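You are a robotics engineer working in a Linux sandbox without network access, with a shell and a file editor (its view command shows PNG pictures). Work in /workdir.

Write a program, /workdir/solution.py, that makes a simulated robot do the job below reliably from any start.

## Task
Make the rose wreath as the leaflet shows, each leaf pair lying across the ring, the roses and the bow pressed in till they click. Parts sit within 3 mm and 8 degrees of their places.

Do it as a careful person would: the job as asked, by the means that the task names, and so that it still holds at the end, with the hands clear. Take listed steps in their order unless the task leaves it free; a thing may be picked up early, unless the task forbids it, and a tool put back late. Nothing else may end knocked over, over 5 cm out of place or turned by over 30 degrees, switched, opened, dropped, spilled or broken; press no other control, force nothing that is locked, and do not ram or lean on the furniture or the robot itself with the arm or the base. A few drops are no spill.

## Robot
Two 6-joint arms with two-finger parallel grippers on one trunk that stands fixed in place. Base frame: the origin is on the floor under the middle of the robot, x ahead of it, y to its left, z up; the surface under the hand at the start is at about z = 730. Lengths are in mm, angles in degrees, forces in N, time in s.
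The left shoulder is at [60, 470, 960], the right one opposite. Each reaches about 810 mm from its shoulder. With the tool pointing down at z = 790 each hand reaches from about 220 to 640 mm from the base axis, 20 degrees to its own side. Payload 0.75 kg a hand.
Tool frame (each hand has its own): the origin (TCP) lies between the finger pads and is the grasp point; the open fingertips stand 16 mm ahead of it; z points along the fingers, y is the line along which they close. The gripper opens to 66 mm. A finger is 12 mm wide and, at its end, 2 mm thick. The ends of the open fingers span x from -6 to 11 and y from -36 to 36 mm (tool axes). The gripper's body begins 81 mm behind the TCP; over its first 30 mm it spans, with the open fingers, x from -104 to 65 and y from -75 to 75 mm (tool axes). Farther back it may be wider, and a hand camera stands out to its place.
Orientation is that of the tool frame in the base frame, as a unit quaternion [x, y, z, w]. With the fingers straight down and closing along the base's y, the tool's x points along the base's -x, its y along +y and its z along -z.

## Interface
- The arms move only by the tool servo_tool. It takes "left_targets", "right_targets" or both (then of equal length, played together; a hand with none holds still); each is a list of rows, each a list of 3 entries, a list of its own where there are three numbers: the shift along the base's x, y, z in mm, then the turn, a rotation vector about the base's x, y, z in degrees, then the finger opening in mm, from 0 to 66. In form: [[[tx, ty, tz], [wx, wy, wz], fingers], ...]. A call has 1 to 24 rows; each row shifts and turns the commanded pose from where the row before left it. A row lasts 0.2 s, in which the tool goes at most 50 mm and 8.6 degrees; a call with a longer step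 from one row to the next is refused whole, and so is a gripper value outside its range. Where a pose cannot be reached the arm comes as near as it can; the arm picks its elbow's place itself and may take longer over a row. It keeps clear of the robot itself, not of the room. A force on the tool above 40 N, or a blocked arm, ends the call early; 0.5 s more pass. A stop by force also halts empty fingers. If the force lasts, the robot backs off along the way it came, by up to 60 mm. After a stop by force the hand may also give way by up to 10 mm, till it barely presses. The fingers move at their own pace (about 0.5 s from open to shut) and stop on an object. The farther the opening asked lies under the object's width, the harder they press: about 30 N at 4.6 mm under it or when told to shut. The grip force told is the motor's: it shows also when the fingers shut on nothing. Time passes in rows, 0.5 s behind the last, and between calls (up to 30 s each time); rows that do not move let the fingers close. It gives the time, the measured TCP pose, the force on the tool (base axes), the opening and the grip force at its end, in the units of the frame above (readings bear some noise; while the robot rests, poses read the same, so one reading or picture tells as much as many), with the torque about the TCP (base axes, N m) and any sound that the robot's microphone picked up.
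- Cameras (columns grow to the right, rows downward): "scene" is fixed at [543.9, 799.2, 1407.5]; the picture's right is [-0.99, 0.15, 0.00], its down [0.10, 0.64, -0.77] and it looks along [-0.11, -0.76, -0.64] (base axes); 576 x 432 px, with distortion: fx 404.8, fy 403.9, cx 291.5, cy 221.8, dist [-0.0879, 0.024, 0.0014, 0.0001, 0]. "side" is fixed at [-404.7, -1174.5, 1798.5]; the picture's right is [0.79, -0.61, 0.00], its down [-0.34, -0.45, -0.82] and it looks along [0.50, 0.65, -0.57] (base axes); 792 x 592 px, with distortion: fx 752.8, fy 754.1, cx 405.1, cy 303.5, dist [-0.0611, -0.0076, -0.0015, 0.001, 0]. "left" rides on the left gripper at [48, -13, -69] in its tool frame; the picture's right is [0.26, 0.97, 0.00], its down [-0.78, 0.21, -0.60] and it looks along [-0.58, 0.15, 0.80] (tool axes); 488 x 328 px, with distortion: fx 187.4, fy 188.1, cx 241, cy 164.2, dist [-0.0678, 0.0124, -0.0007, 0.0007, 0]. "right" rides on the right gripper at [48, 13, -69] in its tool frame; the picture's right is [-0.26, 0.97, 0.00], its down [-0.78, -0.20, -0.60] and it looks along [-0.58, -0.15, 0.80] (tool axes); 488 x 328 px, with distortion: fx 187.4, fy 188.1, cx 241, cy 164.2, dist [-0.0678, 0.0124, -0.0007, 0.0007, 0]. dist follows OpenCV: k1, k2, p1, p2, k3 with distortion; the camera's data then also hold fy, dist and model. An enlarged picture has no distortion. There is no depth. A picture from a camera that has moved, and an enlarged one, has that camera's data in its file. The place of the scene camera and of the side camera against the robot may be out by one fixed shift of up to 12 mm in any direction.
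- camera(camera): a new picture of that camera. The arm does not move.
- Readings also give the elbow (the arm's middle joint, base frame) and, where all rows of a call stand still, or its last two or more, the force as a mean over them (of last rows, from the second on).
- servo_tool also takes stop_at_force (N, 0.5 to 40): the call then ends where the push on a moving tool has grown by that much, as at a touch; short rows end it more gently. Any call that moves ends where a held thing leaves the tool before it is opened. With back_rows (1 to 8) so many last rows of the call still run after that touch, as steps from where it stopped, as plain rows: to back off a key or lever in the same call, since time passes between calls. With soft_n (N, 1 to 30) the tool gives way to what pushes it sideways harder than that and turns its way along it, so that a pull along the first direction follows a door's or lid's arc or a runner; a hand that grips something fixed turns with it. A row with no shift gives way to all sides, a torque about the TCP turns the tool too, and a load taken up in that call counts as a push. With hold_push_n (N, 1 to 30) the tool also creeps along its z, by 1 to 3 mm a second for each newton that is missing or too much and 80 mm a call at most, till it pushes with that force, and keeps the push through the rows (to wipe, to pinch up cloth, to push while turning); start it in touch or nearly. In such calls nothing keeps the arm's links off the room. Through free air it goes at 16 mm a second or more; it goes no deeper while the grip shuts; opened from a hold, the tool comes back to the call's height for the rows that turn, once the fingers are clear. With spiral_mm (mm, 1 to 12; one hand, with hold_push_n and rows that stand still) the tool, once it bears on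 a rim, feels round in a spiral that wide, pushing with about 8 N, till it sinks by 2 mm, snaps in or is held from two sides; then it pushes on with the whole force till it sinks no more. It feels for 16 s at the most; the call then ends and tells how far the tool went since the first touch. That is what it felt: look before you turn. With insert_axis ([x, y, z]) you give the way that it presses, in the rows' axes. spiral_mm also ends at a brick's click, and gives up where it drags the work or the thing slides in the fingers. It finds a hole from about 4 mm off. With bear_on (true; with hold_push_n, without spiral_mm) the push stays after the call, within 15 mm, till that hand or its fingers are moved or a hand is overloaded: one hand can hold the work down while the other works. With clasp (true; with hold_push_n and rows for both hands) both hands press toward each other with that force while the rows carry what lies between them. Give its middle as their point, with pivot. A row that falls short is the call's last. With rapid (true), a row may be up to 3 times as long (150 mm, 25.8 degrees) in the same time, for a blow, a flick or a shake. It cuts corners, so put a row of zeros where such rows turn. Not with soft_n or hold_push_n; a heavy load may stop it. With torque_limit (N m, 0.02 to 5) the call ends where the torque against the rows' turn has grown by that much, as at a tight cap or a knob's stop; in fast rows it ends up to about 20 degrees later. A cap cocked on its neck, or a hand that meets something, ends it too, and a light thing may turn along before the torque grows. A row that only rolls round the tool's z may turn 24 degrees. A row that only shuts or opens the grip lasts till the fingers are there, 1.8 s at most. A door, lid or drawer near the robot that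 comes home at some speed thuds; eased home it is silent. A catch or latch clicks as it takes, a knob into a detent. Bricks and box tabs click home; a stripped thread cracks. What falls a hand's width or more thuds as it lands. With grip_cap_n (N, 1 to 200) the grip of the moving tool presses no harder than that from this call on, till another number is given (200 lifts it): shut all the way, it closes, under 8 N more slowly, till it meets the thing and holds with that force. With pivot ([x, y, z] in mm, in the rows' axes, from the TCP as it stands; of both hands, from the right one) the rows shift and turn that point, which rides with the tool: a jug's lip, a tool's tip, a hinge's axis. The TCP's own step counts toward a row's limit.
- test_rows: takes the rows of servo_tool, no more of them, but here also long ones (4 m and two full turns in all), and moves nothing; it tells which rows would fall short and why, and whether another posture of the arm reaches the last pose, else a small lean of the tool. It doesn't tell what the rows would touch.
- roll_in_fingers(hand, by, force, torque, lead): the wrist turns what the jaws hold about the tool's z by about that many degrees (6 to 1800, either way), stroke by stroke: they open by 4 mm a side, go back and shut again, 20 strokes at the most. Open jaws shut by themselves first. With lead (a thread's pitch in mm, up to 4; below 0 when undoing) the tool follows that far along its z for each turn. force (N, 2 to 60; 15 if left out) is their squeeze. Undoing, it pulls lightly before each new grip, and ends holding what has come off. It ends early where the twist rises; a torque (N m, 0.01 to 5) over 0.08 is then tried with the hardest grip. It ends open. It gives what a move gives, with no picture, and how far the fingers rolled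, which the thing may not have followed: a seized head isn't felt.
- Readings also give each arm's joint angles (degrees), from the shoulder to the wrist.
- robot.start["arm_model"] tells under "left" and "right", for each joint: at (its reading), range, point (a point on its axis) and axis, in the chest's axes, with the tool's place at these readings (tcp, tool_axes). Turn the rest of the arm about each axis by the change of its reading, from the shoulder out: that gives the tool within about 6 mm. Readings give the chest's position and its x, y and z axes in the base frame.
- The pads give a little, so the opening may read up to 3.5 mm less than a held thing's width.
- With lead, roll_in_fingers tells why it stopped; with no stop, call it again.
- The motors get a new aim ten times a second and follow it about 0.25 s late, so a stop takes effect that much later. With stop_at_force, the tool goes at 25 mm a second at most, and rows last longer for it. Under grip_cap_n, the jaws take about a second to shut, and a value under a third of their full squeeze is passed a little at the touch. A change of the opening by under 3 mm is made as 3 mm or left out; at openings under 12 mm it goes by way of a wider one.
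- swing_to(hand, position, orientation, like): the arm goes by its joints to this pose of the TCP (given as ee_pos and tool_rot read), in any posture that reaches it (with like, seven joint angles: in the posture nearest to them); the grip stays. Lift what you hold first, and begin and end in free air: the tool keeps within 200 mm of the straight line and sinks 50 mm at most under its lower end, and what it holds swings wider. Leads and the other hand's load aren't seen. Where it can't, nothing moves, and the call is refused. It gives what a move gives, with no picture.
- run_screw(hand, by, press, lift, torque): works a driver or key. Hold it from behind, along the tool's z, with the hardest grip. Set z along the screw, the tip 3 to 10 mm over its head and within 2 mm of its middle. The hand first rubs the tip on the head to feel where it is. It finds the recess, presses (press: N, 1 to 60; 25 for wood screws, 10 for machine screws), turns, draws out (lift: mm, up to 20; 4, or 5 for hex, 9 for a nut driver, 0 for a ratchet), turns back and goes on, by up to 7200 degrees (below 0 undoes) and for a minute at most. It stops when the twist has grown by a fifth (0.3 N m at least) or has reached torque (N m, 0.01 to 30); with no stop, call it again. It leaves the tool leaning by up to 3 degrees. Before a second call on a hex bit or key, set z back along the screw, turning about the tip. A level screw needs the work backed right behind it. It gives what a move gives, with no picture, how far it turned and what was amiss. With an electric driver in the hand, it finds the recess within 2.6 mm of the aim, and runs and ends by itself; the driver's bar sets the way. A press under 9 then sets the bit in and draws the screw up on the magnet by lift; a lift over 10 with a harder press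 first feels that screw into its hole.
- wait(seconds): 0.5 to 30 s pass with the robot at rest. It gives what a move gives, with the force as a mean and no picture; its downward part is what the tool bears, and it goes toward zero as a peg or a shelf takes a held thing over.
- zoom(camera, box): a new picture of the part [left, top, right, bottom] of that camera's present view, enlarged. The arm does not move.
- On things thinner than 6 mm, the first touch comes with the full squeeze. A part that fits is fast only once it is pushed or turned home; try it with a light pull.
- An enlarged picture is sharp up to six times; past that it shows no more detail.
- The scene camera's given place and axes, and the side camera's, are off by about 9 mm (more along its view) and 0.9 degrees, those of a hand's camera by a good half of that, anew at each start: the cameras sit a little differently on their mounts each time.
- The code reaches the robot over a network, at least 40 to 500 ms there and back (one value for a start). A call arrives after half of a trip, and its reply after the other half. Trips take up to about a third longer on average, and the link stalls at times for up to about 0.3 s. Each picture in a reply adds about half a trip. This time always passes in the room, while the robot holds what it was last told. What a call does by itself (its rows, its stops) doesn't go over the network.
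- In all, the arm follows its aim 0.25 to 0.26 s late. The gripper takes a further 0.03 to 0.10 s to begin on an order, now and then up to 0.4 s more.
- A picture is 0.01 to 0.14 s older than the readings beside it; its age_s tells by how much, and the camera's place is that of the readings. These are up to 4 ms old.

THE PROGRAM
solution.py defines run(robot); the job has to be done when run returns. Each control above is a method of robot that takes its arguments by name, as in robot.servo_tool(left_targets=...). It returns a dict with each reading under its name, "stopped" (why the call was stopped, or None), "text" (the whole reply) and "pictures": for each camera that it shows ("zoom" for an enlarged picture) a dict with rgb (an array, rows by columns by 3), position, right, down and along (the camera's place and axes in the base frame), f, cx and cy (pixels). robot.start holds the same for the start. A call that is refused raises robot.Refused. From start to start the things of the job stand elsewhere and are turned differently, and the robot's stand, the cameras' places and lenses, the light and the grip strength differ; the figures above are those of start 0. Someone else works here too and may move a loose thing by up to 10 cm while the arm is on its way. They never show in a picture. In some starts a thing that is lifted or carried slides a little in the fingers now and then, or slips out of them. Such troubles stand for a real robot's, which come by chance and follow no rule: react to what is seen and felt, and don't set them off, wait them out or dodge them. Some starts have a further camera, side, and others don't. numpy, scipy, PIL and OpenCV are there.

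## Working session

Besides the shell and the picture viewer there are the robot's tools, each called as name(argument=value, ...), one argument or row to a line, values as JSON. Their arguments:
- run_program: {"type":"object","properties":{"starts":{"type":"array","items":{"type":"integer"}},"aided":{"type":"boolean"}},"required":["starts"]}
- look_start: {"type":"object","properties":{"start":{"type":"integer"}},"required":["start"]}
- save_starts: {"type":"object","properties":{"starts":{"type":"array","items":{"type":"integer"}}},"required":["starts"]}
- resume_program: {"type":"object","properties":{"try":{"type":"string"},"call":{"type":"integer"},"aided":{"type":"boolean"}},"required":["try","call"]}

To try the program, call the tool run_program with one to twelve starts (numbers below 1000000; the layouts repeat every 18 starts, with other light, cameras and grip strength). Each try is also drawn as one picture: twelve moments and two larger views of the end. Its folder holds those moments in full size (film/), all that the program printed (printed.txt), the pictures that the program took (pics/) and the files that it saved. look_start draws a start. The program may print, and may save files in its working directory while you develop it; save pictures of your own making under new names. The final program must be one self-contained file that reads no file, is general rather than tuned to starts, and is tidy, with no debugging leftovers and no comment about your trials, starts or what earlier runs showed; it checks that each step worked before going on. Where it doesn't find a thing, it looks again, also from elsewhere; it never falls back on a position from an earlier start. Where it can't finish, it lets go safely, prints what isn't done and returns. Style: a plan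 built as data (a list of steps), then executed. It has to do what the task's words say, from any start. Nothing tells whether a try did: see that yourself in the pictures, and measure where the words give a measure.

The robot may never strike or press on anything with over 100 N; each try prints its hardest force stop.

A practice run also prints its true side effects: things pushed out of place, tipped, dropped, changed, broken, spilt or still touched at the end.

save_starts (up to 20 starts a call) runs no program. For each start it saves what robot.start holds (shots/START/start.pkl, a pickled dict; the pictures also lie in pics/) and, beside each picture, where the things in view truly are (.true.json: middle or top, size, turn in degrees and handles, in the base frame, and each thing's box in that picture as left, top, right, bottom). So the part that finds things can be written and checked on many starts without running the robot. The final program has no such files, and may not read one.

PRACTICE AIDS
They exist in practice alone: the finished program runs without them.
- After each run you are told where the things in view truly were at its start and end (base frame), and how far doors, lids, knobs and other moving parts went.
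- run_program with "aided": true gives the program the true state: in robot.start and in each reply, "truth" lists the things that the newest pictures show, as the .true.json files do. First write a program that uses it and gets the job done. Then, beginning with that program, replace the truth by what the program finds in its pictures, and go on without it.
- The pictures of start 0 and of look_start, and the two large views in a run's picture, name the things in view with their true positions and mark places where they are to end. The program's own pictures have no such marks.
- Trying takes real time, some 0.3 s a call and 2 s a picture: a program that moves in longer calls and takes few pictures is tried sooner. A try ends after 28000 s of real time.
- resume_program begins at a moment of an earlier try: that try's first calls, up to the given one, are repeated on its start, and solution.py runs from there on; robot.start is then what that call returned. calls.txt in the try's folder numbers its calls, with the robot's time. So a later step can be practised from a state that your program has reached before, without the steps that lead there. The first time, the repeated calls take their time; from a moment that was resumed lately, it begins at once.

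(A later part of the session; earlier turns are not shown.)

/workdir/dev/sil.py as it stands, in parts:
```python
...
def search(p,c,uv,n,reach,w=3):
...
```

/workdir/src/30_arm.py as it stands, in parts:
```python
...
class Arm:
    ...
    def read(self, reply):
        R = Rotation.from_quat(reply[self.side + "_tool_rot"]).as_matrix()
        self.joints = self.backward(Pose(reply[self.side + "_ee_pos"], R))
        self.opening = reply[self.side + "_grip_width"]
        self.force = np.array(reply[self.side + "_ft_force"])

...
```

```bash
cd /workdir; for d in runs/043_*; do echo "== $d $(grep -c 'PRESS False' $d/log.txt) unclicked presses, $(grep -c PUTDOWN $d/log.txt) putdowns, $(grep -c TOPPLED $d/log.txt) topples, $(grep -c PUSHED $d/log.txt) pushes"; grep -E 'setback|not done|made|Error|left out|stopped: [a-zA-Z]' $d/log.txt | cut -c1-170; done
```

```text
== runs/043_start70 0 unclicked presses, 3 putdowns, 2 topples, 0 pushes
  setback: the leaf pair sits too far askew in the fingers
  setback: the leaf pair is not in the fingers as it should be
the wreath is made
== runs/043_start71 0 unclicked presses, 0 putdowns, 0 topples, 1 pushes
the wreath is made
== runs/043_start72 0 unclicked presses, 1 putdowns, 2 topples, 4 pushes
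  setback: the pink rose has slid in the fingers
  setback: the red rose sits too far askew in the fingers
the wreath is made
== runs/043_start73 0 unclicked presses, 1 putdowns, 3 topples, 1 pushes
  setback: the leaf pair is no longer where it was seen
  setback: there is no leaf pair where one was expected
  setback: the leaf pair got away from the closing fingers
   # 354 stopped: stopped in row 8 (right hand): the held thing left the tool; the commanded pose is now the measured one | 
  setback: the leaf pair got away from the closing fingers
   # 704 stopped: stopped in row 1 (left hand): the held thing left the tool; the commanded pose is now the measured one | 
  setback: the pink rose is not in the fingers as it should be
the wreath is made
== runs/043_start74 0 unclicked presses, 2 putdowns, 4 topples, 2 pushes
  setback: there is no leaf pair where one was expected
  setback: the leaf pair sits too far askew in the fingers
the wreath is made
== runs/043_start75 0 unclicked presses, 1 putdowns, 1 topples, 5 pushes
  #769 move stopped left out of reach
  setback: the red rose could not be brought to its place: out of reach
the wreath is made
== runs/043_start76 0 unclicked presses, 5 putdowns, 1 topples, 0 pushes
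  setback: the red rose has slid in the fingers
the wreath is made
== runs/043_start77 0 unclicked presses, 1 putdowns, 1 topples, 0 pushes
  setback: the leaf pair is no longer where it was seen
  setback: the red rose got away from the closing fingers
the wreath is made
== runs/043_start78 0 unclicked presses, 3 putdowns, 3 topples, 2 pushes
  setback: the leaf pair got away from the closing fingers
  setback: the leaf pair got away from the closing fingers
  setback: the pink rose is no longer where it was seen
the wreath is made
== runs/043_start79 0 unclicked presses, 3 putdowns, 1 topples, 0 pushes
  setback: the pink rose got away from the closing fingers
the wreath is made
== runs/043_start80 0 unclicked presses, 1 putdowns, 2 topples, 1 pushes
  setback: the leaf pair sits too far askew in the fingers
  setback: the pink rose is no longer where it was seen
the wreath is made
== runs/043_start81 0 unclicked presses, 1 putdowns, 0 topples, 1 pushes
the wreath is made
```

```bash
cd /workdir; for d in runs/043_start{70,72,73,74,75,76,77,78,79,80}; do echo "== $d"; grep -v "settle\|lookout\|eyelet\|bear\|survey\|track" $d/log.txt | grep -B4 -E 'setback: .*(askew|slid|got away|out of reach|not in the fingers)' | cut -c1-225 | sed 's/off \[0. 0. 0.\] //; s/tip \[[^]]*\] //'; done
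```

```text
== runs/043_start70
  #81 recognise 0.95 c [ 551.5 -141.3  752.3] yaw 113.9 tilt 0.4 TRUE leaf [ 550.8 -141.5  752. ] yaw -66.0 tilt 0
  #81 route 4.11 right hole 6 spin -105 pitch 30 h 27.5 roll 0 picklean 30 margins 16 7 [431.5  99.5 739. ] tilt 0 w 13  
  #86 refine 0.93 d [-0.4  0.   0.5] c [ 551.1 -141.2  752.8] yaw 113.6 tilt 0.1 TRUE leaf [ 550.8 -141.5  752. ] yaw -66.0 tilt 0
  #93 sight f 0.89 0.89 g 6.7 sq 0.01 dheld [-0.6 -0.5  1.6] [-0.7 -9.7 -0.4] c [ 550.3 -141.8  809.8] yaw 114.4 tilt 9.7 TRUE leaf [ 548.8 -143.5  811. ] yaw -66.0 tilt 10
  setback: the leaf pair sits too far askew in the fingers
--
  #149 bring -4.5 rel [-0.1  0.2 -4.8]
  #151 sight f 0.49 0.21 0.48 0.22 0.34 0.44 g 6.7 sq 0.03 dheld [ 0.4 -1.  -0.3] [-2.2  1.1  4.9] off [ 0.5 -0.2  1.1] rel [ 0.  -0.2 -2.5] rot [ 0.8 -0.7 -5.5] F [-1.5 -3.8  2. ] [499.8 -40.5 764. ] yaw -109.0 tilt 2
  #152 bring -7.5 rel [ 0.5 -0.  -7.5]
  #154 sight f 0.28 0.22 0.30 0.24 0.26 0.31 g 6.7 sq 0.03 dheld [0. 0. 0.] [0. 0. 0.] off [ 0.5 -0.2  1.1] rel [-0.1 -0.8 -7.1] rot [ 0.8 -0.7 -5.6] F [-3.2 -3.9  2.3] [499.8 -41.5 759. ] yaw -110.0 tilt 2
  setback: the leaf pair is not in the fingers as it should be
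== runs/043_start72
  #618 route 5.97 left hole 13 spin -144 pitch 44 h 27.0 roll 0 picklean 43 margins 15 3 [551.4 -35.  739. ] tilt 0 w 44  
  #622 refine 0.75 d [ 0.2 -0.5  1. ] c [486.7 454.2 749.2] yaw 31.2 tilt 0.4 TRUE pink [492.2 451.8 750. ] yaw -116.0 tilt 0
  #629 sight f 0.71 0.72 g 30.7 sq -0.01 dheld [ 1.2 -0.6  1.6] [-1.2 -0.1  0.3] c [485.7 452.6 804.9] yaw 31.6 tilt 0.9 TRUE pink [491.2 451.8 806. ] yaw -117.0 tilt 1
  #633 sight f 0.22 0.26 0.30 0.31 0.27 0.40 g 24.5 sq 0.01 dheld [-12.1  12.1   1. ] [-22.1 -19.6  13.3] c [558.5 -36.5 812.2] yaw 100.3 tilt 31.7 TRUE pink [555.2 -34.2 814. ] yaw -50.
  setback: the pink rose has slid in the fingers
--
  #727 recognise 0.92 c [565.4 384.  754.9] yaw 61.0 tilt 0.7 TRUE red  [571.2 380.8 756. ] yaw -16.0 tilt 0
  #727 route 0.06 left hole 3 spin 0 pitch -6 h 27.0 roll 0 picklean 6 margins 17 15 [483.3 105.7 739. ] tilt 0 w 44  
  #731 refine 0.88 d [-0.9  0.1  0.7] c [564.4 384.  755.6] yaw 59.8 tilt 0.2 TRUE red  [571.2 380.8 756. ] yaw -16.0 tilt 0
  #738 sight f 0.55 0.55 0.60 0.80 0.76 0.76 0.76 g 26.0 sq -0.00 dheld [12.7 -8.6 -8.1] [16.2  7.9  3.4] c [564.9 376.7 822.3] yaw 57.3 tilt 18.5 TRUE red  [573.2 375.8 818. ] yaw -23.0 ti
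  setback: the red rose sits too far askew in the fingers
== runs/043_start73
  setback: there is no leaf pair where one was expected
  #273 recognise 0.91 c [ 225.2 -311.3  745.3] yaw 98.2 tilt 1.1 TRUE leaf [ 223.3 -310.4  746. ] yaw 98.0 tilt 0
  #273 route 2.42 right hole 4 spin -90 pitch -22 h 26.5 roll 0 picklean 21 margins 31 11 [382.3  41.9 739. ] tilt 0 w 13  
  #277 refine 0.91 d [0.  0.3 0.9] c [ 225.2 -311.   746.2] yaw 98.1 tilt 0.7 TRUE leaf [ 223.3 -310.4  746. ] yaw 98.0 tilt 0
  setback: the leaf pair got away from the closing fingers
--
  #346 recognise 0.73 c [ 432.6 -365.3  745.3] yaw 15.0 tilt 66.7 TRUE leaf [ 430.3 -365.4  745. ] yaw -165.0 tilt 65
  #346 route 8.88 right hole None spin -121 pitch 51 h 23.9 roll 0 picklean 0 margins 18 2 [477.7 116.2 750.9] tilt 51 w 24 TOPPLE SNATCH 3.9 at [-1.8  6.6 23.9] cva 33
  #350 refine 0.86 d [ 0.5 -0.   0.6] c [ 433.1 -365.4  745.8] yaw 15.6 tilt 65.3 TRUE leaf [ 430.3 -365.4  745. ] yaw -165.0 tilt 65
   # 354 stopped: stopped in row 8 (right hand): the held thing left the tool; the commanded pose is now the measured one | 
  setback: the leaf pair got away from the closing fingers
--
  #696 route 0.02 left hole 5 spin -144 pitch 2 h 27.0 roll 0 picklean 3 margins 15 20 [344.7  23.  739. ] tilt 0 w 44  
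  #700 refine 0.86 d [0.1 0.2 0.3] c [291.3 382.4 749.6] yaw -7.0 tilt 0.6 TRUE pink [291.3 382.6 750. ] yaw 134.0 tilt 0
   # 704 stopped: stopped in row 1 (left hand): the held thing left the tool; the commanded pose is now the measured one | 
  #707 sight f 0.27 0.27 0.54 0.44 0.30 0.44 0.53 g 17.9 sq 0.00 dheld [0. 0. 0.] [0. 0. 0.] c [298.7 380.1 796.8] yaw -6.6 tilt 4.0 TRUE pink [302.3 387.6 788. ] yaw 114.0 tilt 58
  setback: the pink rose is not in the fingers as it should be
== runs/043_start74
  #367 recognise 0.96 c [ 580.7 -413.3  752.6] yaw 122.9 tilt 0.3 TRUE leaf [ 576.9 -413.4  752. ] yaw -58.0 tilt 0
  #367 route 4.44 right hole 0 spin -150 pitch 44 h 25.5 roll 0 picklean 44 margins 18 6 [610.9 -47.2 739. ] tilt 0 w 13  
  #371 refine 0.92 d [ 0.6  0.4 -0.1] c [ 581.2 -412.8  752.5] yaw 122.8 tilt 0.3 TRUE leaf [ 576.9 -413.4  752. ] yaw -58.0 tilt 0
  #379 sight f 0.57 0.51 0.65 0.67 0.65 0.64 0.25 g 6.7 sq 0.03 dheld [ 2.   2.4 -0.4] [ 6.9  5.6 14.7] c [ 584.2 -410.4  811.1] yaw 107.5 tilt 7.7 TRUE leaf [ 579.9 -409.4  811. ] ya
  setback: the leaf pair sits too far askew in the fingers
== runs/043_start75
  #766 sight f 0.77 g 42.8 sq 0.00 dheld [ 0.6 -0.1 -0.5] [ 0.1  1.5 -0.1] off [-0.4 -0.2 -0.6] rel [-0.9 -1.2 -0.7] rot [ 1.1  1.2 -0.6] F [-4.   4.4  5.1] [487.5 -94.3 772. ] yaw 85.0 tilt 2
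  #767 bring -7.5 rel [-0.4 -3.4 -2.2]
  #769 sight f 0.75 g 42.8 sq 0.01 dheld [ 0.7 -0.1 -1.4] [0.3 2.  0.1] off [ 0.  -0.4 -0.6] rel [-0.4 -1.3 -0.8] rot [ 1.9  2.4 -1. ] F [-3.8  3.   5. ] [488.5 -95.3 772. ] yaw 85.0 tilt 3
  #769 move stopped left out of reach
  setback: the red rose could not be brought to its place: out of reach
== runs/043_start76
  #773 route 0.00 left hole 3 spin -144 pitch 2 h 27.0 roll 0 picklean 1 margins 33 16 [546.2 196.9 739. ] tilt 0 w 44  
  #777 refine 0.87 d [ 0.5 -0.2  0.3] c [506.1 456.2 758.5] yaw 57.3 tilt 0.1 TRUE red  [503.8 455.1 759. ] yaw -90.0 tilt 0
  #783 sight f 0.86 0.86 g 30.6 sq 0.01 dheld [ 0.5 -0.5  0.8] [ 1.   2.8 -1.5] c [505.8 455.9 815. ] yaw 58.5 tilt 3.3 TRUE red  [504.8 454.1 815. ] yaw -90.0 tilt 3
  #786 sight f 0.38 0.63 0.65 0.67 0.67 0.71 g 24.8 sq -0.03 dheld [  5.  -11.9  -9.8] [20.9  7.  -6.2] c [539.4 194.7 815. ] yaw 115.6 tilt 22.6 TRUE red  [542.8 192.1 813. ] yaw -44.0 
  setback: the red rose has slid in the fingers
== runs/043_start77
set red rose 2 of 2
  #752 recognise 0.94 c [360.4 544.2 749.1] yaw 66.2 tilt 0.9 TRUE red  [355.9 543.5 750. ] yaw 138.0 tilt 0
  #752 route 0.00 left hole 3 spin 36 pitch 2 h 27.0 roll 0 picklean 1 margins 17 20 [456.9 195.  739. ] tilt 0 w 44  
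  #756 refine 0.90 d [-0.1 -0.4  0. ] c [360.3 543.7 749.2] yaw 67.9 tilt 0.9 TRUE red  [355.9 543.5 750. ] yaw 138.0 tilt 0
  setback: the red rose got away from the closing fingers
== runs/043_start78
set leaf pair 2 of 7
  #117 recognise 0.94 c [ 597.8 -224.8  753. ] yaw 51.7 tilt 0.5 TRUE leaf [ 593.5 -226.   752. ] yaw 51.0 tilt 0
  #117 route 4.27 right hole 6 spin -255 pitch -35 h 27.5 roll 0 picklean 36 margins 14 7 [413.7  86.9 739. ] tilt 0 w 13  
  #123 refine 0.92 d [ 0.3 -0.7  0.4] c [ 598.  -225.5  753.4] yaw 51.7 tilt 0.4 TRUE leaf [ 593.5 -226.   752. ] yaw 51.0 tilt 0
  setback: the leaf pair got away from the closing fingers
--
set leaf pair 3 of 7
  #217 recognise 0.95 c [ 360.5 -214.4  752.4] yaw 165.3 tilt 0.5 TRUE leaf [ 356.5 -212.   752. ] yaw -16.0 tilt 0
  #217 route 3.83 right hole 6 spin 90 pitch -35 h 26.5 roll 0 picklean 35 margins 15 9 [413.7  86.9 739. ] tilt 0 w 13  
  #222 refine 0.92 d [ 0.8 -0.1  0.5] c [ 361.3 -214.5  752.9] yaw 165.3 tilt 0.4 TRUE leaf [ 356.5 -212.   752. ] yaw -16.0 tilt 0
  setback: the leaf pair got away from the closing fingers
== runs/043_start79
set pink rose 3 of 4
  #604 recognise 0.92 c [416.6 464.2 749.2] yaw 11.8 tilt 0.4 TRUE pink [415.2 463.4 750. ] yaw 10.0 tilt 0
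  #604 route 0.01 left hole 5 spin -252 pitch 2 h 27.0 roll 0 picklean 2 margins 23 21 [455.3 125.  739. ] tilt 0 w 44  
  #608 refine 0.87 d [-0.  -0.2  0.1] c [416.5 464.  749.3] yaw 12.2 tilt 0.4 TRUE pink [415.2 463.4 750. ] yaw 10.0 tilt 0
  setback: the pink rose got away from the closing fingers
== runs/043_start80
  #123 recognise 0.94 c [ 523.9 -227.   755.3] yaw 90.8 tilt 0.8 TRUE leaf [ 521.5 -228.5  755. ] yaw -90.0 tilt 0
  #123 route 3.74 right hole 0 spin 30 pitch -35 h 25.5 roll 0 picklean 34 margins 13 5 [555.5  -2.3 739. ] tilt 0 w 13  
  #127 refine 0.90 d [-0.6 -0.1  0.1] c [ 523.4 -227.2  755.4] yaw 90.5 tilt 0.6 TRUE leaf [ 521.5 -228.5  755. ] yaw -90.0 tilt 0
  #133 sight f 0.80 0.83 g 6.5 sq 0.03 dheld [1.8 0.4 4. ] [ 3.9  7.6 -6.8] c [ 524.5 -229.1  810.3] yaw 98.3 tilt 7.7 TRUE leaf [ 520.5 -229.5  813. ] yaw -76.0 tilt 1
  setback: the leaf pair sits too far askew in the fingers
```

```bash
cd /workdir; cat > dev/picks.py <<'E'
import glob,re,numpy as np,sys,collections
np.set_printoptions(suppress=True,linewidth=200,precision=1)
rows=[]
for f in sorted(glob.glob('/workdir/runs/03[3-9]*/log.txt')+glob.glob('/workdir/runs/04*/log.txt')):
    L=open(f).read().split('\n')
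    for i,l in enumerate(L):
        m=re.search(r'#(\d+) route (\S+) (\w+) hole (\w+) spin (\S+) pitch (\S+) h (\S+) roll (\S+) picklean (\S+) .* w (\d+)',l)
        if not m or 'SNATCH' in l or 'TOPPLE' in l: continue
        t=re.search(r'tilt (\S+) TRUE',L[i-1]); r=dict(f=f[14:-8],n=int(m[1]),side=m[3],hole=m[4],spin=float(m[5]),pitch=float(m[6]),h=float(m[7]),w=int(m[10]),tilt=float(t[1]) if t else -1,out='ok',g=[],rot=None,miss=None)
        for k in L[i+1:i+40]:
            s=re.search(r'settle 1.5 calls \d+ \[(.*?)\]',k)
            if s and r['miss'] is None: r['miss']=np.array(s[1].split(),float)
            s=re.search(r'sight f .* g (\S+) sq \S+ dheld \[(.*?)\] \[(.*?)\]',k)
            if s:
                r['g'].append(float(s[1]))
                if r['rot'] is None: r['rot']=np.array(s[3].split(),float); r['d']=np.array(s[2].split(),float)
            if 'setback' in k:
                if 'DROPPED' not in k: r['out']=k.split(': ',1)[1]
                break
            if 'lookout' in k or 'PUTDOWN' in k: break
        rows.append(r)
def short(o):
    for k in ('ok','got away','askew','slid','not in the fingers','no longer','left the tool','off its aim'):
        if k in o: return k
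    return o[:20]
if __name__=='__main__':
  for w in (13,44,17):
    print('width',w)
    R=[r for r in rows if r['w']==w and 0<=r['tilt']<8]
    for p in sorted(set(r['pitch'] for r in R)):
        Q=[r for r in R if r['pitch']==p]; rot=np.array([r['rot'] for r in Q if r['rot'] is not None]).reshape(-1,3)
        print('  pitch',p,len(Q),dict(collections.Counter(short(r['out']) for r in Q)),'rot mean',rot.mean(0) if len(rot) else '','sd',rot.std(0) if len(rot) else '')
  R=[r for r in rows if r['w']==44 and r['g']]
  for lo,hi in ((0,26),(26,29),(29,32),(32,36),(36,40),(40,50)):
    Q=[r for r in R if lo<=r['g'][0]<hi]; print('g',lo,hi,len(Q),dict(collections.Counter(short(r['out']) for r in Q)))
  for f in sorted(set(r['f'] for r in R))[-34:]: print(f,[r['g'][0] for r in R if r['f']==f])
E
python3 dev/picks.py
```

```text
width 13
  pitch -35.0 67 {'ok': 64, 'got away': 2, 'askew': 1} rot mean [ 0.4  0.4 -0.8] sd [1.5 1.9 2.3]
  pitch -29.0 19 {'ok': 14, 'not in the fingers': 3, 'got away': 1, 'no longer': 1} rot mean [ 0.3  0.9 -0.9] sd [0.7 4.3 1.8]
  pitch -22.0 59 {'ok': 54, 'got away': 2, 'not in the fingers': 1, 'no longer': 2} rot mean [ 0.1  0.3 -0.4] sd [0.7 2.4 1.6]
  pitch -14.0 53 {'ok': 50, 'no longer': 2, 'got away': 1} rot mean [-0.2  0.4  0.1] sd [0.6 1.7 0.5]
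  pitch -6.0 8 {'ok': 8} rot mean [-0.1  0.1 -0.3] sd [0.3 0.8 0.5]
  pitch 2.0 119 {'ok': 118, 'no longer': 1} rot mean [ 0.  -0.1  0.1] sd [0.6 1.3 1.2]
  pitch 10.0 14 {'ok': 13, 'no longer': 1} rot mean [ 0.4  0.5 -0.6] sd [0.8 0.6 0.5]
  pitch 17.0 13 {'ok': 13} rot mean [-0.4  0.5 -1.2] sd [1.6 2.7 4.5]
  pitch 24.0 9 {'ok': 8, 'no longer': 1} rot mean [ 0.3 -1.3 -0.8] sd [1.1 1.4 0.5]
  pitch 30.0 14 {'ok': 10, 'got away': 2, 'askew': 2} rot mean [ 0.2 -1.  -0.7] sd [1.5 3.5 1.3]
  pitch 35.0 14 {'ok': 14} rot mean [0.5 1.5 1.1] sd [1.3 1.6 3.4]
  pitch 44.0 26 {'ok': 22, 'got away': 1, 'not in the fingers': 1, 'askew': 2} rot mean [ 2.  -0.3  2.5] sd [4.1 3.1 4.7]
  pitch 48.0 11 {'ok': 10, 'got away': 1} rot mean [-0.1  0.5  0. ] sd [3.6 0.6 3.5]
width 44
  pitch -35.0 7 {'ok': 7} rot mean [-0.5 -0.2  0.2] sd [0.9 1.5 0.8]
  pitch -29.0 40 {'left the tool': 1, 'ok': 39} rot mean [-0.3 -0.1 -0.3] sd [0.9 1.4 0.7]
  pitch -22.0 29 {'ok': 28, 'left the tool': 1} rot mean [-0.4  1.1 -0.4] sd [0.7 1.3 0.7]
  pitch -14.0 4 {'ok': 4} rot mean [-0.2 -0.4 -0.2] sd [0.8 1.2 0.6]
  pitch -6.0 38 {'ok': 36, 'got away': 1, 'askew': 1} rot mean [ 0.5  1.1 -0.3] sd [3.3 1.8 0.9]
  pitch 2.0 44 {'got away': 3, 'ok': 37, 'left the tool': 1, 'not in the fingers': 1, 'slid': 1, 'no longer': 1} rot mean [ 0.   0.  -0.1] sd [2.2 1.2 0.7]
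  pitch 10.0 8 {'ok': 8} rot mean [ 0.9  0.9 -0.8] sd [1.5 1.  0.8]
  pitch 17.0 6 {'ok': 6} rot mean [-1.4  0.4  0.1] sd [1.9 0.9 0.5]
  pitch 24.0 22 {'ok': 20, 'not in the fingers': 1, 'no longer': 1} rot mean [-0.1  0.1 -0.1] sd [1.9 1.1 1.2]
  pitch 30.0 9 {'ok': 8, 'no longer': 1} rot mean [-0.9 -0.9  0.2] sd [4.2 2.3 2.3]
  pitch 35.0 3 {'ok': 3} rot mean [-0.9  0.7  0.9] sd [1.9 0.3 1.1]
  pitch 40.0 4 {'ok': 4} rot mean [ 0.5  0.6 -0.6] sd [1.  0.5 1.5]
  pitch 44.0 39 {'ok': 37, 'no longer': 1, 'slid': 1} rot mean [-0.  -0.1 -0.1] sd [1.6 0.7 1.4]
  pitch 48.0 18 {'ok': 18} rot mean [ 0.3 -0.3 -0.2] sd [1.4 0.7 1.6]
width 17
  pitch -6.0 8 {'ok': 8} rot mean [-1.1  1.6 -0.3] sd [1.4 3.3 0.5]
  pitch 2.0 6 {'ok': 6} rot mean [ 0.5 -0.8 -0.1] sd [1.2 0.5 0.3]
g 0 26 3 {'not in the fingers': 2, 'ok': 1}
g 26 29 1 {'askew': 1}
g 29 32 374 {'left the tool': 3, 'ok': 368, 'slid': 3}
g 32 36 0 {}
g 36 40 0 {}
g 40 50 5 {'ok': 4, 'left the tool': 1}
036_start11 [30.6, 30.8, 30.9, 30.8, 30.9, 30.3, 30.4, 30.4, 30.6, 30.8, 30.8, 30.6, 30.4, 30.8, 30.8, 30.6, 30.6, 30.8, 30.6]
036_start14 [30.7, 30.1, 31.0, 31.0, 30.4, 30.7, 31.0, 30.4, 30.7, 30.4, 30.7, 31.0, 30.1, 30.7, 30.4, 30.7, 30.7, 31.0]
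036_start2 [31.1, 43.0, 30.4, 30.7, 30.4, 30.9, 30.7, 29.8, 31.1, 30.9, 31.1, 31.1, 29.8, 30.7, 30.9, 30.9, 31.1, 30.4, 30.9]
036_start3 [0.0, 30.8, 30.8, 30.8, 30.8, 31.2, 30.8, 30.8, 30.4, 30.8, 30.0, 30.8, 29.6, 30.0, 30.8, 31.2, 30.8]
036_start9 [30.4, 30.0, 30.8, 30.4, 30.8, 30.4, 30.8, 30.8, 30.8, 30.8, 30.4, 30.0, 42.6, 42.9, 30.8, 30.4, 30.8, 31.2, 30.8]
039_start41 [30.4, 30.1, 30.1, 30.2, 30.7, 30.7, 30.9]
039_start43 [30.8, 30.4, 30.0, 30.8, 30.4, 30.0]
039_start44 [30.7, 30.6, 30.7, 30.7, 30.6, 30.5, 30.7]
039_start46 [30.9, 30.8, 30.6, 30.8, 30.6, 30.8, 30.8, 30.8]
039_start48 [30.8, 30.5, 30.8, 30.5, 30.8, 30.5, 30.5, 30.8]
039_start49 [30.7, 30.6, 30.5, 30.4, 31.5, 30.8, 30.7]
039_start51 [30.6, 30.9, 31.2, 30.6, 30.9, 30.6, 30.3, 30.3, 31.2]
039_start52 [30.4, 31.0, 30.0, 30.8, 30.4, 30.6]
039_start53 [30.5, 30.7, 30.7, 31.1, 30.7, 31.0]
039_start58 [30.8, 30.8, 30.2, 30.5, 30.5, 30.5]
042_start61 [30.9, 30.0, 30.6, 30.7, 30.8, 30.7, 30.2, 30.6, 30.6, 31.1]
042_start62 [30.4, 30.4, 30.7, 30.7, 30.4, 30.7, 30.7, 30.7]
042_start63 [30.9, 30.7, 30.6, 31.9, 30.7, 30.0, 30.7]
042_start64 [30.6, 30.6, 30.4, 31.0, 31.0, 30.4, 31.1, 30.5, 29.8, 30.6, 31.1, 43.3]
042_start67 [30.9, 30.7, 30.7, 30.4, 30.9, 31.1, 30.7, 31.3, 30.9, 30.7]
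042_start68 [30.6, 30.8, 30.7, 30.6]
042_start69 [30.5, 30.6, 31.0, 30.5, 31.0, 30.7, 31.2, 30.5, 30.8, 30.6, 31.0, 30.7, 30.7, 31.1, 31.0]
043_start70 [31.0, 30.7, 30.4, 30.7, 30.4, 30.1]
043_start71 [30.6, 30.9, 30.6, 30.6, 30.6, 30.9]
043_start72 [31.0, 31.0, 30.7, 30.7, 30.7, 26.0, 30.7, 30.7]
043_start73 [31.3, 30.9, 17.9, 30.6, 30.4, 30.4, 31.1]
043_start74 [30.4, 31.0, 31.3, 30.7, 30.4, 30.4, 30.7, 30.7]
043_start75 [25.6, 30.6, 31.0, 31.0, 30.6, 31.0, 31.0]
043_start76 [31.3, 30.6, 31.0, 30.6, 30.2, 30.6, 31.0, 30.2]
043_start77 [30.6, 30.2, 30.5, 30.5, 30.6, 30.2]
043_start78 [30.8, 30.8, 30.8, 31.2, 30.4, 31.2]
043_start79 [30.7, 30.4, 30.7, 30.4, 30.4, 30.2]
043_start80 [30.7, 30.4, 30.7, 30.7, 30.7, 30.4]
043_start81 [30.1, 30.8, 30.8, 30.8, 30.6, 30.8]
```

```bash
cd /workdir; python3 - <<'E'
import sys; sys.path.insert(0,'dev')
from picks import *
for r in rows:
    if r['w']==44 and short(r['out']) not in ('ok','no longer'): print(r['f'],r['n'],r['side'],'spin',r['spin'],'pitch',r['pitch'],'tilt',r['tilt'],'miss',r['miss'],r['g'],short(r['out']))
R=[r for r in rows if r['w']==44 and r['rot'] is not None and short(r['out'])=='ok' and r['tilt']<8]
for lo,hi in ((-40,-20),(-15,12),(15,32),(33,50)):
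    d=np.array([np.r_[r['d'],r['rot']] for r in R if lo<=r['pitch']<=hi]); print(lo,hi,len(d),d.mean(0),d.std(0))
E
grep -A12 "#752 route" runs/043_start77/log.txt | cut -c1-220;  grep -A12 "#604 route" runs/043_start79/log.txt | cut -c1-220; ls runs/043_start77/o75* runs/043_start79/o60*; ls runs/043_start77/pics | sed -n '330,400p' | tr '\n' ' '
```

```text
033_start18 410 left spin -108.0 pitch -29.0 tilt 1.2 miss [ 0.3 -0.  -1.3] [30.7] left the tool
033_start18 640 left spin -180.0 pitch 2.0 tilt 0.6 miss [-1.4 -0.5 -1.5] [] got away
036_start3 573 left spin -36.0 pitch 24.0 tilt 0.3 miss [-0.3  0.1 -1.4] [0.0] not in the fingers
036_start9 1358 left spin 0.0 pitch -50.0 tilt 51.6 miss [ 0.9  0.8 -0.2] [42.6] left the tool
039_start41 548 left spin -36.0 pitch 2.0 tilt 0.6 miss [-0.1  0.  -0.3] [30.1] left the tool
039_start44 768 left spin -72.0 pitch -6.0 tilt 0.7 miss [-0.7  0.7  0.3] [] got away
042_start64 866 right spin -108.0 pitch 35.0 tilt 55.8 miss [ 0.5 -0.4 -0.7] [30.4, 24.7] slid
042_start64 1101 left spin -144.0 pitch -22.0 tilt 0.4 miss [-0.1 -0.4  0.2] [30.6] left the tool
043_start72 618 left spin -144.0 pitch 44.0 tilt 0.8 miss [-0.3  0.3 -1.2] [30.7, 24.5] slid
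043_start72 727 left spin 0.0 pitch -6.0 tilt 0.7 miss [-0.4 -0.1 -0.1] [26.0] askew
043_start73 696 left spin -144.0 pitch 2.0 tilt 0.6 miss [0.6 0.4 0.3] [17.9] not in the fingers
043_start76 773 left spin -144.0 pitch 2.0 tilt 0.7 miss [-0.3  0.4 -0.2] [30.6, 24.8] slid
043_start77 752 left spin 36.0 pitch 2.0 tilt 0.9 miss [ 0.8 -0.1 -0.2] [] got away
043_start79 604 left spin -252.0 pitch 2.0 tilt 0.4 miss [ 1.3 -0.   0.7] [] got away
-40 -20 74 [-0.1  0.2  1.  -0.3  0.3 -0.3] [1.1 1.4 0.8 0.8 1.5 0.7]
-15 12 85 [ 0.3 -0.1  0.8  0.2  0.5 -0.3] [1.2 1.3 1.  2.  1.3 0.8]
15 32 34 [ 0.   0.2  0.9 -0.5 -0.1  0. ] [1.1 1.9 0.9 2.7 1.5 1.5]
33 50 62 [ 0.1 -0.2  1.7  0.1 -0.1 -0.1] [0.8 1.8 0.8 1.5 0.7 1.5]
  #752 route 0.00 left hole 3 spin 36 pitch 2 h 27.0 roll 0 picklean 1 margins 17 20 [456.9 195.  739. ] tilt 0 w 44  
  #755 settle 3.0 calls 1 [0.5 1.3 1.3]
  #756 refine 0.90 d [-0.1 -0.4  0. ] tip [359.9 542.7 729.7] c [360.3 543.7 749.2] yaw 67.9 tilt 0.9 TRUE red  [355.9 543.5 750. ] yaw 138.0 tilt 0
  #757 settle 2.0 calls 1 [-1.   0.6 -1.5]
  #758 settle 1.5 calls 1 [ 0.8 -0.1 -0.2]
  setback: the red rose got away from the closing fingers
  #774 track [0. 0. 0.] 0.1
  #788 survey [('pink', [670.0, -284.0], 4.86), ('red ', [367.0, 532.0], 0.47), ('bow', [445.0, 274.0], 0.81)]
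  #794 recognise 0.83 tip [343.4 535.1 730.9] c [359.1 533.7 742.3] yaw 142.3 tilt 56.4 TRUE red  [355.9 532.5 743. ] yaw 153.0 tilt 57
  #794 route 3.68 left hole 3 spin -180 pitch 40 h 27.0 roll 0 picklean 22 margins 38 22 [456.9 195.  739. ] tilt 0 w 44  
  #797 settle 3.0 calls 1 [ 1.7 -0.3  1.8]
  #798 refine 0.76 d [ 0.2 -0.5 -0.2] tip [343.4 534.4 730.9] c [359.3 533.1 742.1] yaw 145.8 tilt 56.9 TRUE red  [355.9 532.5 743. ] yaw 153.0 tilt 57
  #799 settle 2.0 calls 1 [-1.  -0.4 -1.2]
  #604 route 0.01 left hole 5 spin -252 pitch 2 h 27.0 roll 0 picklean 2 margins 23 21 [455.3 125.  739. ] tilt 0 w 44  
  #607 settle 3.0 calls 1 [ 0.2  1.1 -0.1]
  #608 refine 0.87 d [-0.  -0.2  0.1] tip [415.6 463.9 729.8] c [416.5 464.  749.3] yaw 12.2 tilt 0.4 TRUE pink [415.2 463.4 750. ] yaw 10.0 tilt 0
  #610 settle 2.0 calls 2 [-0.8 -1.3 -0.9]
  #611 settle 1.5 calls 1 [ 1.3 -0.   0.7]
  setback: the pink rose got away from the closing fingers
  #620 track [0. 0. 0.] -1.2
  #635 survey [('pink', [416.0, 468.0], 0.61), ('pink', [528.0, 497.0], 0.96), ('red ', [500.0, 327.0], 0.95), ('red ', [501.0, 410.0], 0.9), ('bow', [603.0, 223.0], 0.76)]
  #640 recognise 0.81 tip [393.6 468.2 730.8] c [408.5 473.4 742.2] yaw 123.8 tilt 55.2 TRUE pink [408.2 472.4 742. ] yaw -32.0 tilt 57
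  #640 route 1.34 left hole None spin -90 pitch 46 h 27.1 roll 0 picklean 0 margins 21 15 [388.6 -68.  738.9] tilt 37 w 37 TOPPLE SNATCH 0.3 at [-1.6  0.  27.1] cva -47
  #643 settle 3.0 calls 1 [-0.3 -2.3 -0.6]
  #644 refine 0.79 d [-0.4  0.2 -0.2] tip [393.2 468.1 730.8] c [408.1 473.6 742. ] yaw 123.4 tilt 55.8 TRUE pink [408.2 472.4 742. ] yaw -32.0 tilt 57
  #646 settle 2.0 calls 2 [ 0.2 -0.3 -0.1]
runs/043_start77/o756_ref.jpg
runs/043_start79/o608_ref.jpg
534_zoom.png 537_zoom.json 537_zoom.png 538_zoom.json 538_zoom.png 541_zoom.json 541_zoom.png 542_zoom.json 542_zoom.png 547_zoom.json 547_zoom.png 552_zoom.json 552_zoom.png 562_zoom.json 562_zoom.png 565_zoom.json 565_zoom.png 569_zoom.json 569_zoom.png 573_zoom.json 573_zoom.png 580_zoom.json 580_zoom.png 584_zoom.json 584_zoom.png 587_zoom.json 587_zoom.png 588_zoom.json 588_zoom.png 591_zoom.json 591_zoom.png 592_zoom.json 592_zoom.png 594_zoom.json 594_zoom.png 595_zoom.json 595_zoom.png 598_zoom.json 598_zoom.png 599_zoom.json 599_zoom.png 601_zoom.json 601_zoom.png 602_zoom.json 602_zoom.png 604_zoom.json 604_zoom.png 605_zoom.json 605_zoom.png 610_zoom.json 610_zoom.png 613_zoom.json 613_zoom.png 623_zoom.json 623_zoom.png 626_zoom.json 626_zoom.png 629_zoom.json 629_zoom.png 635_zoom.json 635_zoom.png 645_zoom.json 645_zoom.png 650_zoom.json 650_zoom.png 653_zoom.json 653_zoom.png 654_zoom.json 654_zoom.png 657_zoom.json 657_zoom.png 
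```

```bash
cd /workdir; cat b.sh; ls src dev; wc -l src/*.py
```

```text
#!/bin/bash
cd /workdir; cat src/*.py "$@" > solution.py; python3 -m py_compile solution.py
dev:
askew.py
bowtest.py
calfit.py
caltest.py
farstrip.py
fingerfit.py
kin.py
knuckle.py
leaffit.py
lib.py
mc.py
mc2.py
mc3.py
mc4.py
mc5.py
mont.py
pecks.py
pecks2.py
picks.py
push.py
quiet.py
r.sh
ringfit.py
s.sh
series.py
shapefit.py
sil.py
spy.py
stiff.py
t.py
torture.py
trace.py
turns.py
x1.py
x10.py
x11.py
x12.py
x13.py
x14.py
x15.py
x2.py
x3.py
x4.py
x5.py
x6.py
x7.py
x8.py
x9.py
xbase.py
xid.py
xlib.py
xmove.py

src:
10_geometry.py
15_kit.py
20_silhouette.py
25_parts.py
30_arm.py
40_ring.py
45_bench.py
50_setup.py
60_finding.py
70_planning.py
80_handling.py
90_job.py
   109 src/10_geometry.py
    38 src/15_kit.py
   111 src/20_silhouette.py
   148 src/25_parts.py
   287 src/30_arm.py
   123 src/40_ring.py
    85 src/45_bench.py
    99 src/50_setup.py
   174 src/60_finding.py
   318 src/70_planning.py
   235 src/80_handling.py
   400 src/90_job.py
  2127 total
```

```bash
cd /workdir; cat src/70_planning.py
```

```text
# ---------------------------------------------------------------- choosing grasps, places and lookouts

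PINCH_POINT, FINGERTIP = np.array([2.0, 0.0, 11.0]), np.array([2.5, 0.0, 16.0])
STEM_LENGTH, RELEASE_PLAY = 13.0, 9.0


@dataclass(eq=False)
class Grasp:
    """The tool's pose in a part's frame: as it comes in, and once the fingers have closed."""

    cost: float
    pinch: Pinch
    open: Pose
    closed: Pose


@dataclass(eq=False)
class Place:
    """Where a part is to go: its pose there, and the hole's number if it is one."""

    pose: Pose
    hole: int = None
    cost: float = 0.0
    topples: bool = False


@dataclass(eq=False)
class Route:
    """Which arm takes a part how, and where to."""

    cost: float
    arm: Arm
    grasp: Grasp
    place: Place = None


def cheapest_first(options):
    return sorted((option for option in options if option.cost < np.inf), key=lambda option: option.cost)


def fingers_meet(points, narrowest, widest, margin):
    """Whether the fingers, between two openings, come within the margin of any of these points of the tool's frame."""
    x, y, z = points.T
    x0, x1, inner, outer = finger_section(z)
    return np.any((z < 16 + margin) & (x0 - margin < x) & (x < x1 + margin)
                  & (narrowest / 2 + inner - margin < np.abs(y)) & (np.abs(y) < widest / 2 + outer + margin))


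def pinch_grasps(kind, pinch):
    """The ways to pinch a part so without the fingers meeting the rest of it."""
    frail = kind.mesh.surface[np.linalg.norm(kind.mesh.surface[:, :2], axis=1) > pinch.width / 2 + 1]
    fits = sorted((abs(height - pinch.heights[0]) / 4 + (1.5 - margin) / 2, height, margin)
                  for height in pinch.heights for margin in (1.5, 1.0, 0.4))
    for spin, pitch in grid(pinch.spins, pinch.pitches):
        R = tool_axes(spin, pitch)
        for cost, height, margin in fits:
            closed = Pose(height * UP - R @ PINCH_POINT, R)
            if not fingers_meet(closed.local(frail), pinch.narrowest, pinch.opening, margin):
                cost += pinch.cost + 0.5 * (kind is LEAF) * np.sin(np.radians(spin)) ** 2
                for roll in pinch.rolls:
                    rolled = closed.nudged(np.r_[0, 0, 0, roll * circle(1, spin)[0]], PINCH_POINT)
                    yield Grasp(cost + (roll / 12) ** 2, pinch, rolled, closed if pinch is BY_THE_STEM else rolled)
                break


@lru_cache(maxsize=None)
def grasps(kind):
    return [grasp for pinch in kind.pinches for grasp in pinch_grasps(kind, pinch)]


def between_fingers(kind, tool, margin=0):
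    """The points of a part that the closing fingers would meet, in the tool's frame; tool is in the part's frame."""
    points = tool.local(kind.mesh.surface)
    x, _, z = points.T
    x0, x1, _, _ = finger_section(z)
    return points[(z < 16 + margin) & (x0 - margin < x) & (x < x1 + margin)]


def centred(tool, points):
    """The tool's pose shifted so that these points of its frame lie midway between the fingers."""
    return tool.shifted(tool.R[:, 1] * (points[:, 1].min() + points[:, 1].max()) / 2)


def straddles(kind, degrees):
    """Grasps astride a blade or loop in which the closing fingers turn the part by degrees."""
    options = []
    for wing in kind.wings:
        for half, spin, pitch in grid((0, 180), range(-45, 46, 15), SETTING_PITCHES):
            R = tool_axes(half + spin, pitch)
            tool = Pose(wing - R @ PINCH_POINT, R)
            met = between_fingers(kind, tool)
            lever, width = np.linalg.norm(tool.place(met)[:, :2], axis=1).min(), round(np.ptp(met[:, 1]))
            before = Pose(R=about_z(degrees)) @ centred(tool, met)
            opening = round(2 * np.abs(between_fingers(kind, before)[:, 1]).max() + 9)
            if lever > 11 and opening < WIDE_OPEN:
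                cost = (spin / 30) ** 2 + max(18 - lever, 0) / 4
                options.append(Grasp(cost, Pinch(width, opening, width, 0), before, centred(tool, met)))
    return options


def strain(arm, relief, tool, pinch, opening):
    """How hard it is for the arm to work at this pose: 0 is easy, infinity impossible."""
    lean = np.degrees(np.arccos(np.clip(-tool.axis[2], -1, 1)))
    margin = arm.margin(tool) if lean < 65 else 0
    if margin > 0:
        margin = min(margin, arm.margin(tool.backed(45)) + 2, arm.margin(tool.shifted(60 * UP)) + 2)
    if margin <= 0:
        return np.inf
    gap = relief.gap(tool.place(hand_points(opening, max(pinch.least, 0))))
    if gap < (-2 if tool.p[2] > RING_TOP + 15 else 1):
        return np.inf
    return ((max(16 - margin, 0) / 10) ** 2 + max(3 - margin, 0) + (max(8 - gap, 0) / 6) ** 2 + max(2 - gap, 0) / 2
            + (lean / 35) ** 2)


def picking_strain(arm, relief, pose, grasp):
    return strain(arm, relief, pose @ grasp.open, grasp.pinch, grasp.pinch.opening)


def best_place(arm, relief, pinch, tool, places, limit=np.inf):
    """The cost and the place to which the arm can best bring a part; tool is the hand's pose in the part's frame."""
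    best = limit, None
    for place in cheapest_first(places):
        if place.cost >= best[0]:
            break
        cost = place.cost + strain(arm, relief, (place.pose @ tool).shifted(2 * UP), pinch, pinch.width + RELEASE_PLAY)
        if cost < best[0]:
            best = cost, place
    return best


def in_range(arms, point):
    return [arm for arm in arms if np.linalg.norm(point - arm.shoulder) < 820]


def ways_to_pick(arms, relief, pose, choices):
    """Routes, as yet without a place, for those of the grasps that an arm can make on the part at this pose."""
    return cheapest_first(Route(grasp.cost + picking_strain(arm, relief, pose, grasp), arm, grasp)
                          for arm in in_range(arms, pose.p) for grasp in choices)


def snatch(kind, R, handle, depth):
    """The grasp that closes on all there is of a part across this point, which lies depth mm ahead of the TCP.

    It is the dearer the more the part bulges beside the fingers' middle; None if the part is too wide there.
    """
    tool = Pose(handle - R @ [2, 0, depth], R)
    gripped, beside = between_fingers(kind, tool, 1), between_fingers(kind, tool, 6)
    core = gripped[np.abs(gripped[:, 0] - 2) < 4]
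    if len(core) == 0 or np.ptp(gripped[:, 1]) > 50:
        return None
    width, tool = round(np.ptp(gripped[:, 1])), centred(tool, gripped)
    bulge = np.ptp(beside[:, 1]) - np.ptp(core[:, 1])
    cost = min(bulge, 24) / 3 + ((depth - 11) / 4) ** 2 + np.linalg.norm(handle - kind.middle) / 10
    return Grasp(cost, Pinch(width, width + 12, 0.5 * width - 7, 10), tool, tool)


def ways_to_snatch(arms, relief, kind, pose):
    """Routes, as yet without a place, that take hold of the part anyhow, only to get it out of where it lies."""
    routes = []
    for arm in in_range(arms, pose.p):
        for lean, roll, depth in grid((0, 15, 28, 34, 38, 42, 46, 51), range(0, 360, 15), (11, 14, 17, 20)):
            R = pose.R.T @ tool_axes(arm.azimuth(pose.p), lean) @ about_z(roll)
            routes += [Route(grasp.cost + picking_strain(arm, relief, pose, grasp), arm, grasp)
                       for grasp in (snatch(kind, R, np.array(handle), depth) for handle in kind.handles) if grasp]
    return cheapest_first(routes)


def best_route(picks, relief, places, limit):
    """The easiest way to take a part to one of the places, if there is one under the cost limit."""
    best, least = None, min((place.cost for place in places), default=np.inf)
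    for pick in picks:
        if pick.cost + least >= limit:
            break
        more, place = best_place(pick.arm, relief, pick.grasp.pinch, pick.grasp.closed, places, limit - pick.cost)
        if place is not None:
            best, limit = Route(pick.cost + more, pick.arm, pick.grasp, place), pick.cost + more
    return best


def hole_mouth(ring, hole):
    return ring.place(HOLES[hole])


def seats(ring, kind, hole):
    foot = hole_mouth(ring, hole) - STEM_LENGTH * UP
    return [Place(Pose(foot, ring.R @ about_z(hole * 360 / HOLE_COUNT + spin)), hole) for spin in kind.turns]


def free_spot(arms, relief, ring, room):
    """Among the spots of the board with about so much room round them, the one that both arms reach best."""
    spots = ring.place(grid(np.arange(-150, 136, 15), np.arange(-200, 201, 10), [BOARD_TOP - RING_TOP]))
    free = cv2.distanceTransform((relief.heights <= BOARD_TOP).astype(np.uint8), cv2.DIST_L2, 3) * relief.step
    far = np.max([np.linalg.norm((spots - arm.shoulder)[:, :2], axis=1) for arm in arms], axis=0)
    cramped = np.maximum(room - free[relief.cells(spots)], 0)
    near_base, near_edge = np.maximum(PLATFORM_FRONT + 130 - spots[:, 0], 0), ring.local(spots)[:, 0] < -140
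    return spots[np.argmin(far + 3 * cramped + cramped ** 2 + 1.5 * near_base + 25 * near_edge)]


def resting(kind, spot, R):
    """The pose of a part that is turned so and touches the board with its middle over the spot."""
    return Pose(spot - (R @ kind.middle) * [1, 1, 0] - (kind.mesh.vertices @ R[2]).min() * UP, R)


def stopovers(arms, relief, kind, spot, goals, toll):
    """Ways to rest a part on the spot; each costs the toll and what it then takes to bring the part to a goal."""
    endings = cheapest_first(
        Route(grasp.cost + best_place(arm, relief, grasp.pinch, grasp.closed, goals)[0], arm, grasp)
        for arm in arms for grasp in grasps(kind))

    def onward(pose):
        best = 14.0
        for ending in endings:
            if ending.cost >= best:
                break
            best = min(best, ending.cost + picking_strain(ending.arm, relief, pose, ending.grasp))
        return best

    places = []
    for tilt, bearing, risk in kind.stops:
        poses = [resting(kind, spot, about_z(yaw) @ leaning(tilt, bearing)) for yaw in range(0, 360, 20)]
        costs = np.array([onward(pose) for pose in poses])
        costs = toll + risk + 0.6 * costs + 0.2 * (np.roll(costs, 1) + np.roll(costs, -1))
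        places += [Place(pose @ Pose(R=about_z(spin)), cost=cost) for pose, cost in zip(poses, costs)
                   for spin in range(0, 360 if tilt else 1, kind.symmetry)]
    return places


def toppling_places(kind, spot, tool, limit=np.inf):
    """Ways under the cost limit to let a part topple onto the spot, best from little height and right way up.

    tool is the hand's pose in the part's frame.
    """
    places = []
    for lean, roll in grid((0, 15, -15, 30, -30, 40, -40, 48, -48, 55, -55), (0, 18, -18)):
        R = tool_axes(0, lean) @ turn([roll, 0, 0]) @ tool.R.T
        cost = kind.toppling_cost(R[2]) + abs(roll) / 30
        if cost < limit:
            lying = resting(kind, spot, R).shifted(-spot)
            places += [Place(Pose(spot + drop * UP, about_z(yaw)) @ lying, cost=cost + drop / 8, topples=True)
                       for yaw, drop in grid(range(0, 360, 30), (2, 10, 25))]
    return places


def toppling_route(picks, relief, kind, spot, limit):
    """The easiest way to take a part and let it topple onto the spot, if there is one under the cost limit."""
    best = None
    for pick in picks:
        if pick.cost >= limit:
            break
        route = best_route([pick], relief, toppling_places(kind, spot, pick.grasp.closed, limit - pick.cost), limit)
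        if route:
            best, limit = route, route.cost
    return best


def way_out(ring, relief, overhangs, part, hand):
    """The level shift that takes a held part out from under those that are seated, lest it lift the ring.

    overhangs, part and hand are their points.
    """
    roof = Relief(ring, (200, 200), 2.0, 0)
    for points in overhangs:
        roof.add(points)
    roof.widen(2)

    def cost(shift):
        caught, rubbing = roof.gaps(part + shift) < -2, relief.gaps(np.vstack([part, hand]) + shift) < -3
        return 400 * caught.mean() + 10 * caught.any() + 200 * rubbing.mean() + np.linalg.norm(shift) / 4

    if roof.gap(part) >= -2:
        return np.zeros(3)
    return min((distance * way for distance in range(0, 33, 4) for way in circle(16)), key=cost)


def pressing_pose(arm, relief, point):
    """An upright and easy pose in which the fingertips bear on the point, and the point of the tool that does."""
    options = []
    for lean in range(0, 55, 3):
        R = tool_axes(arm.azimuth(point), lean)
        edge = FINGERTIP + [min(lean / 2.3, 4.8), 0, 0]
        tool = Pose(point - R @ edge, R)
        margin = min(arm.margin(tool), arm.margin(tool.backed(30)) + 2)
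        if margin > 1 and relief.gap(tool.place(hand_points(8.0))) > -3:
            options.append((lean / 30 + (max(13 - margin, 0) / 8) ** 2, lean, tool, edge))
    if not options:
        raise Setback(f"the {arm.side} hand cannot press at {np.round(point)}")
    return min(options)[2:]


def lookout(observer, relief, tool, part, point, things):
    """A pose from which the observer sees the point under a part that the other hand, at this tool pose, holds.

    part and things are points that may be in the way.
    """
    hand = tool.place(hand_points())
    others, blockers = cKDTree(hand), np.vstack([hand, part, *things]) - point
    best = (np.inf, None)
    for swing, elevation, distance in grid(np.arange(-75, 76, 15), (30, 24, 36, 42), (330, 380, 440, 520)):
        azimuth = observer.azimuth(point) + swing
        pose = observer.viewpoint(point, distance, azimuth, 60 - elevation, gaze=30)
        sight = (pose @ observer.mount).p - point
        sight /= np.linalg.norm(sight)
        cost = distance / 200 + abs(elevation - 30) / 20 + (swing / 80) ** 2 + 0.6 * abs(sight @ tool.R[:, 0])
        if cost >= best[0] or observer.margin(pose) < 5:
            continue
        own = pose.place(hand_points())
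        along = blockers @ sight
        clear = np.linalg.norm(blockers - along[:, None] * sight, axis=1)[along > 8].min()
        cost += max(9 - clear, 0) / 2
        if (cost < best[0] and relief.gap(own) > 22 and in_sight(relief, (pose @ observer.mount).p, point)
                and others.query(own[::3])[0].min() > 55):
            best = (cost, pose)
    if best[1] is None:
        raise Setback(f"the {observer.side} hand has no place from which to watch")
    return best[1]
```

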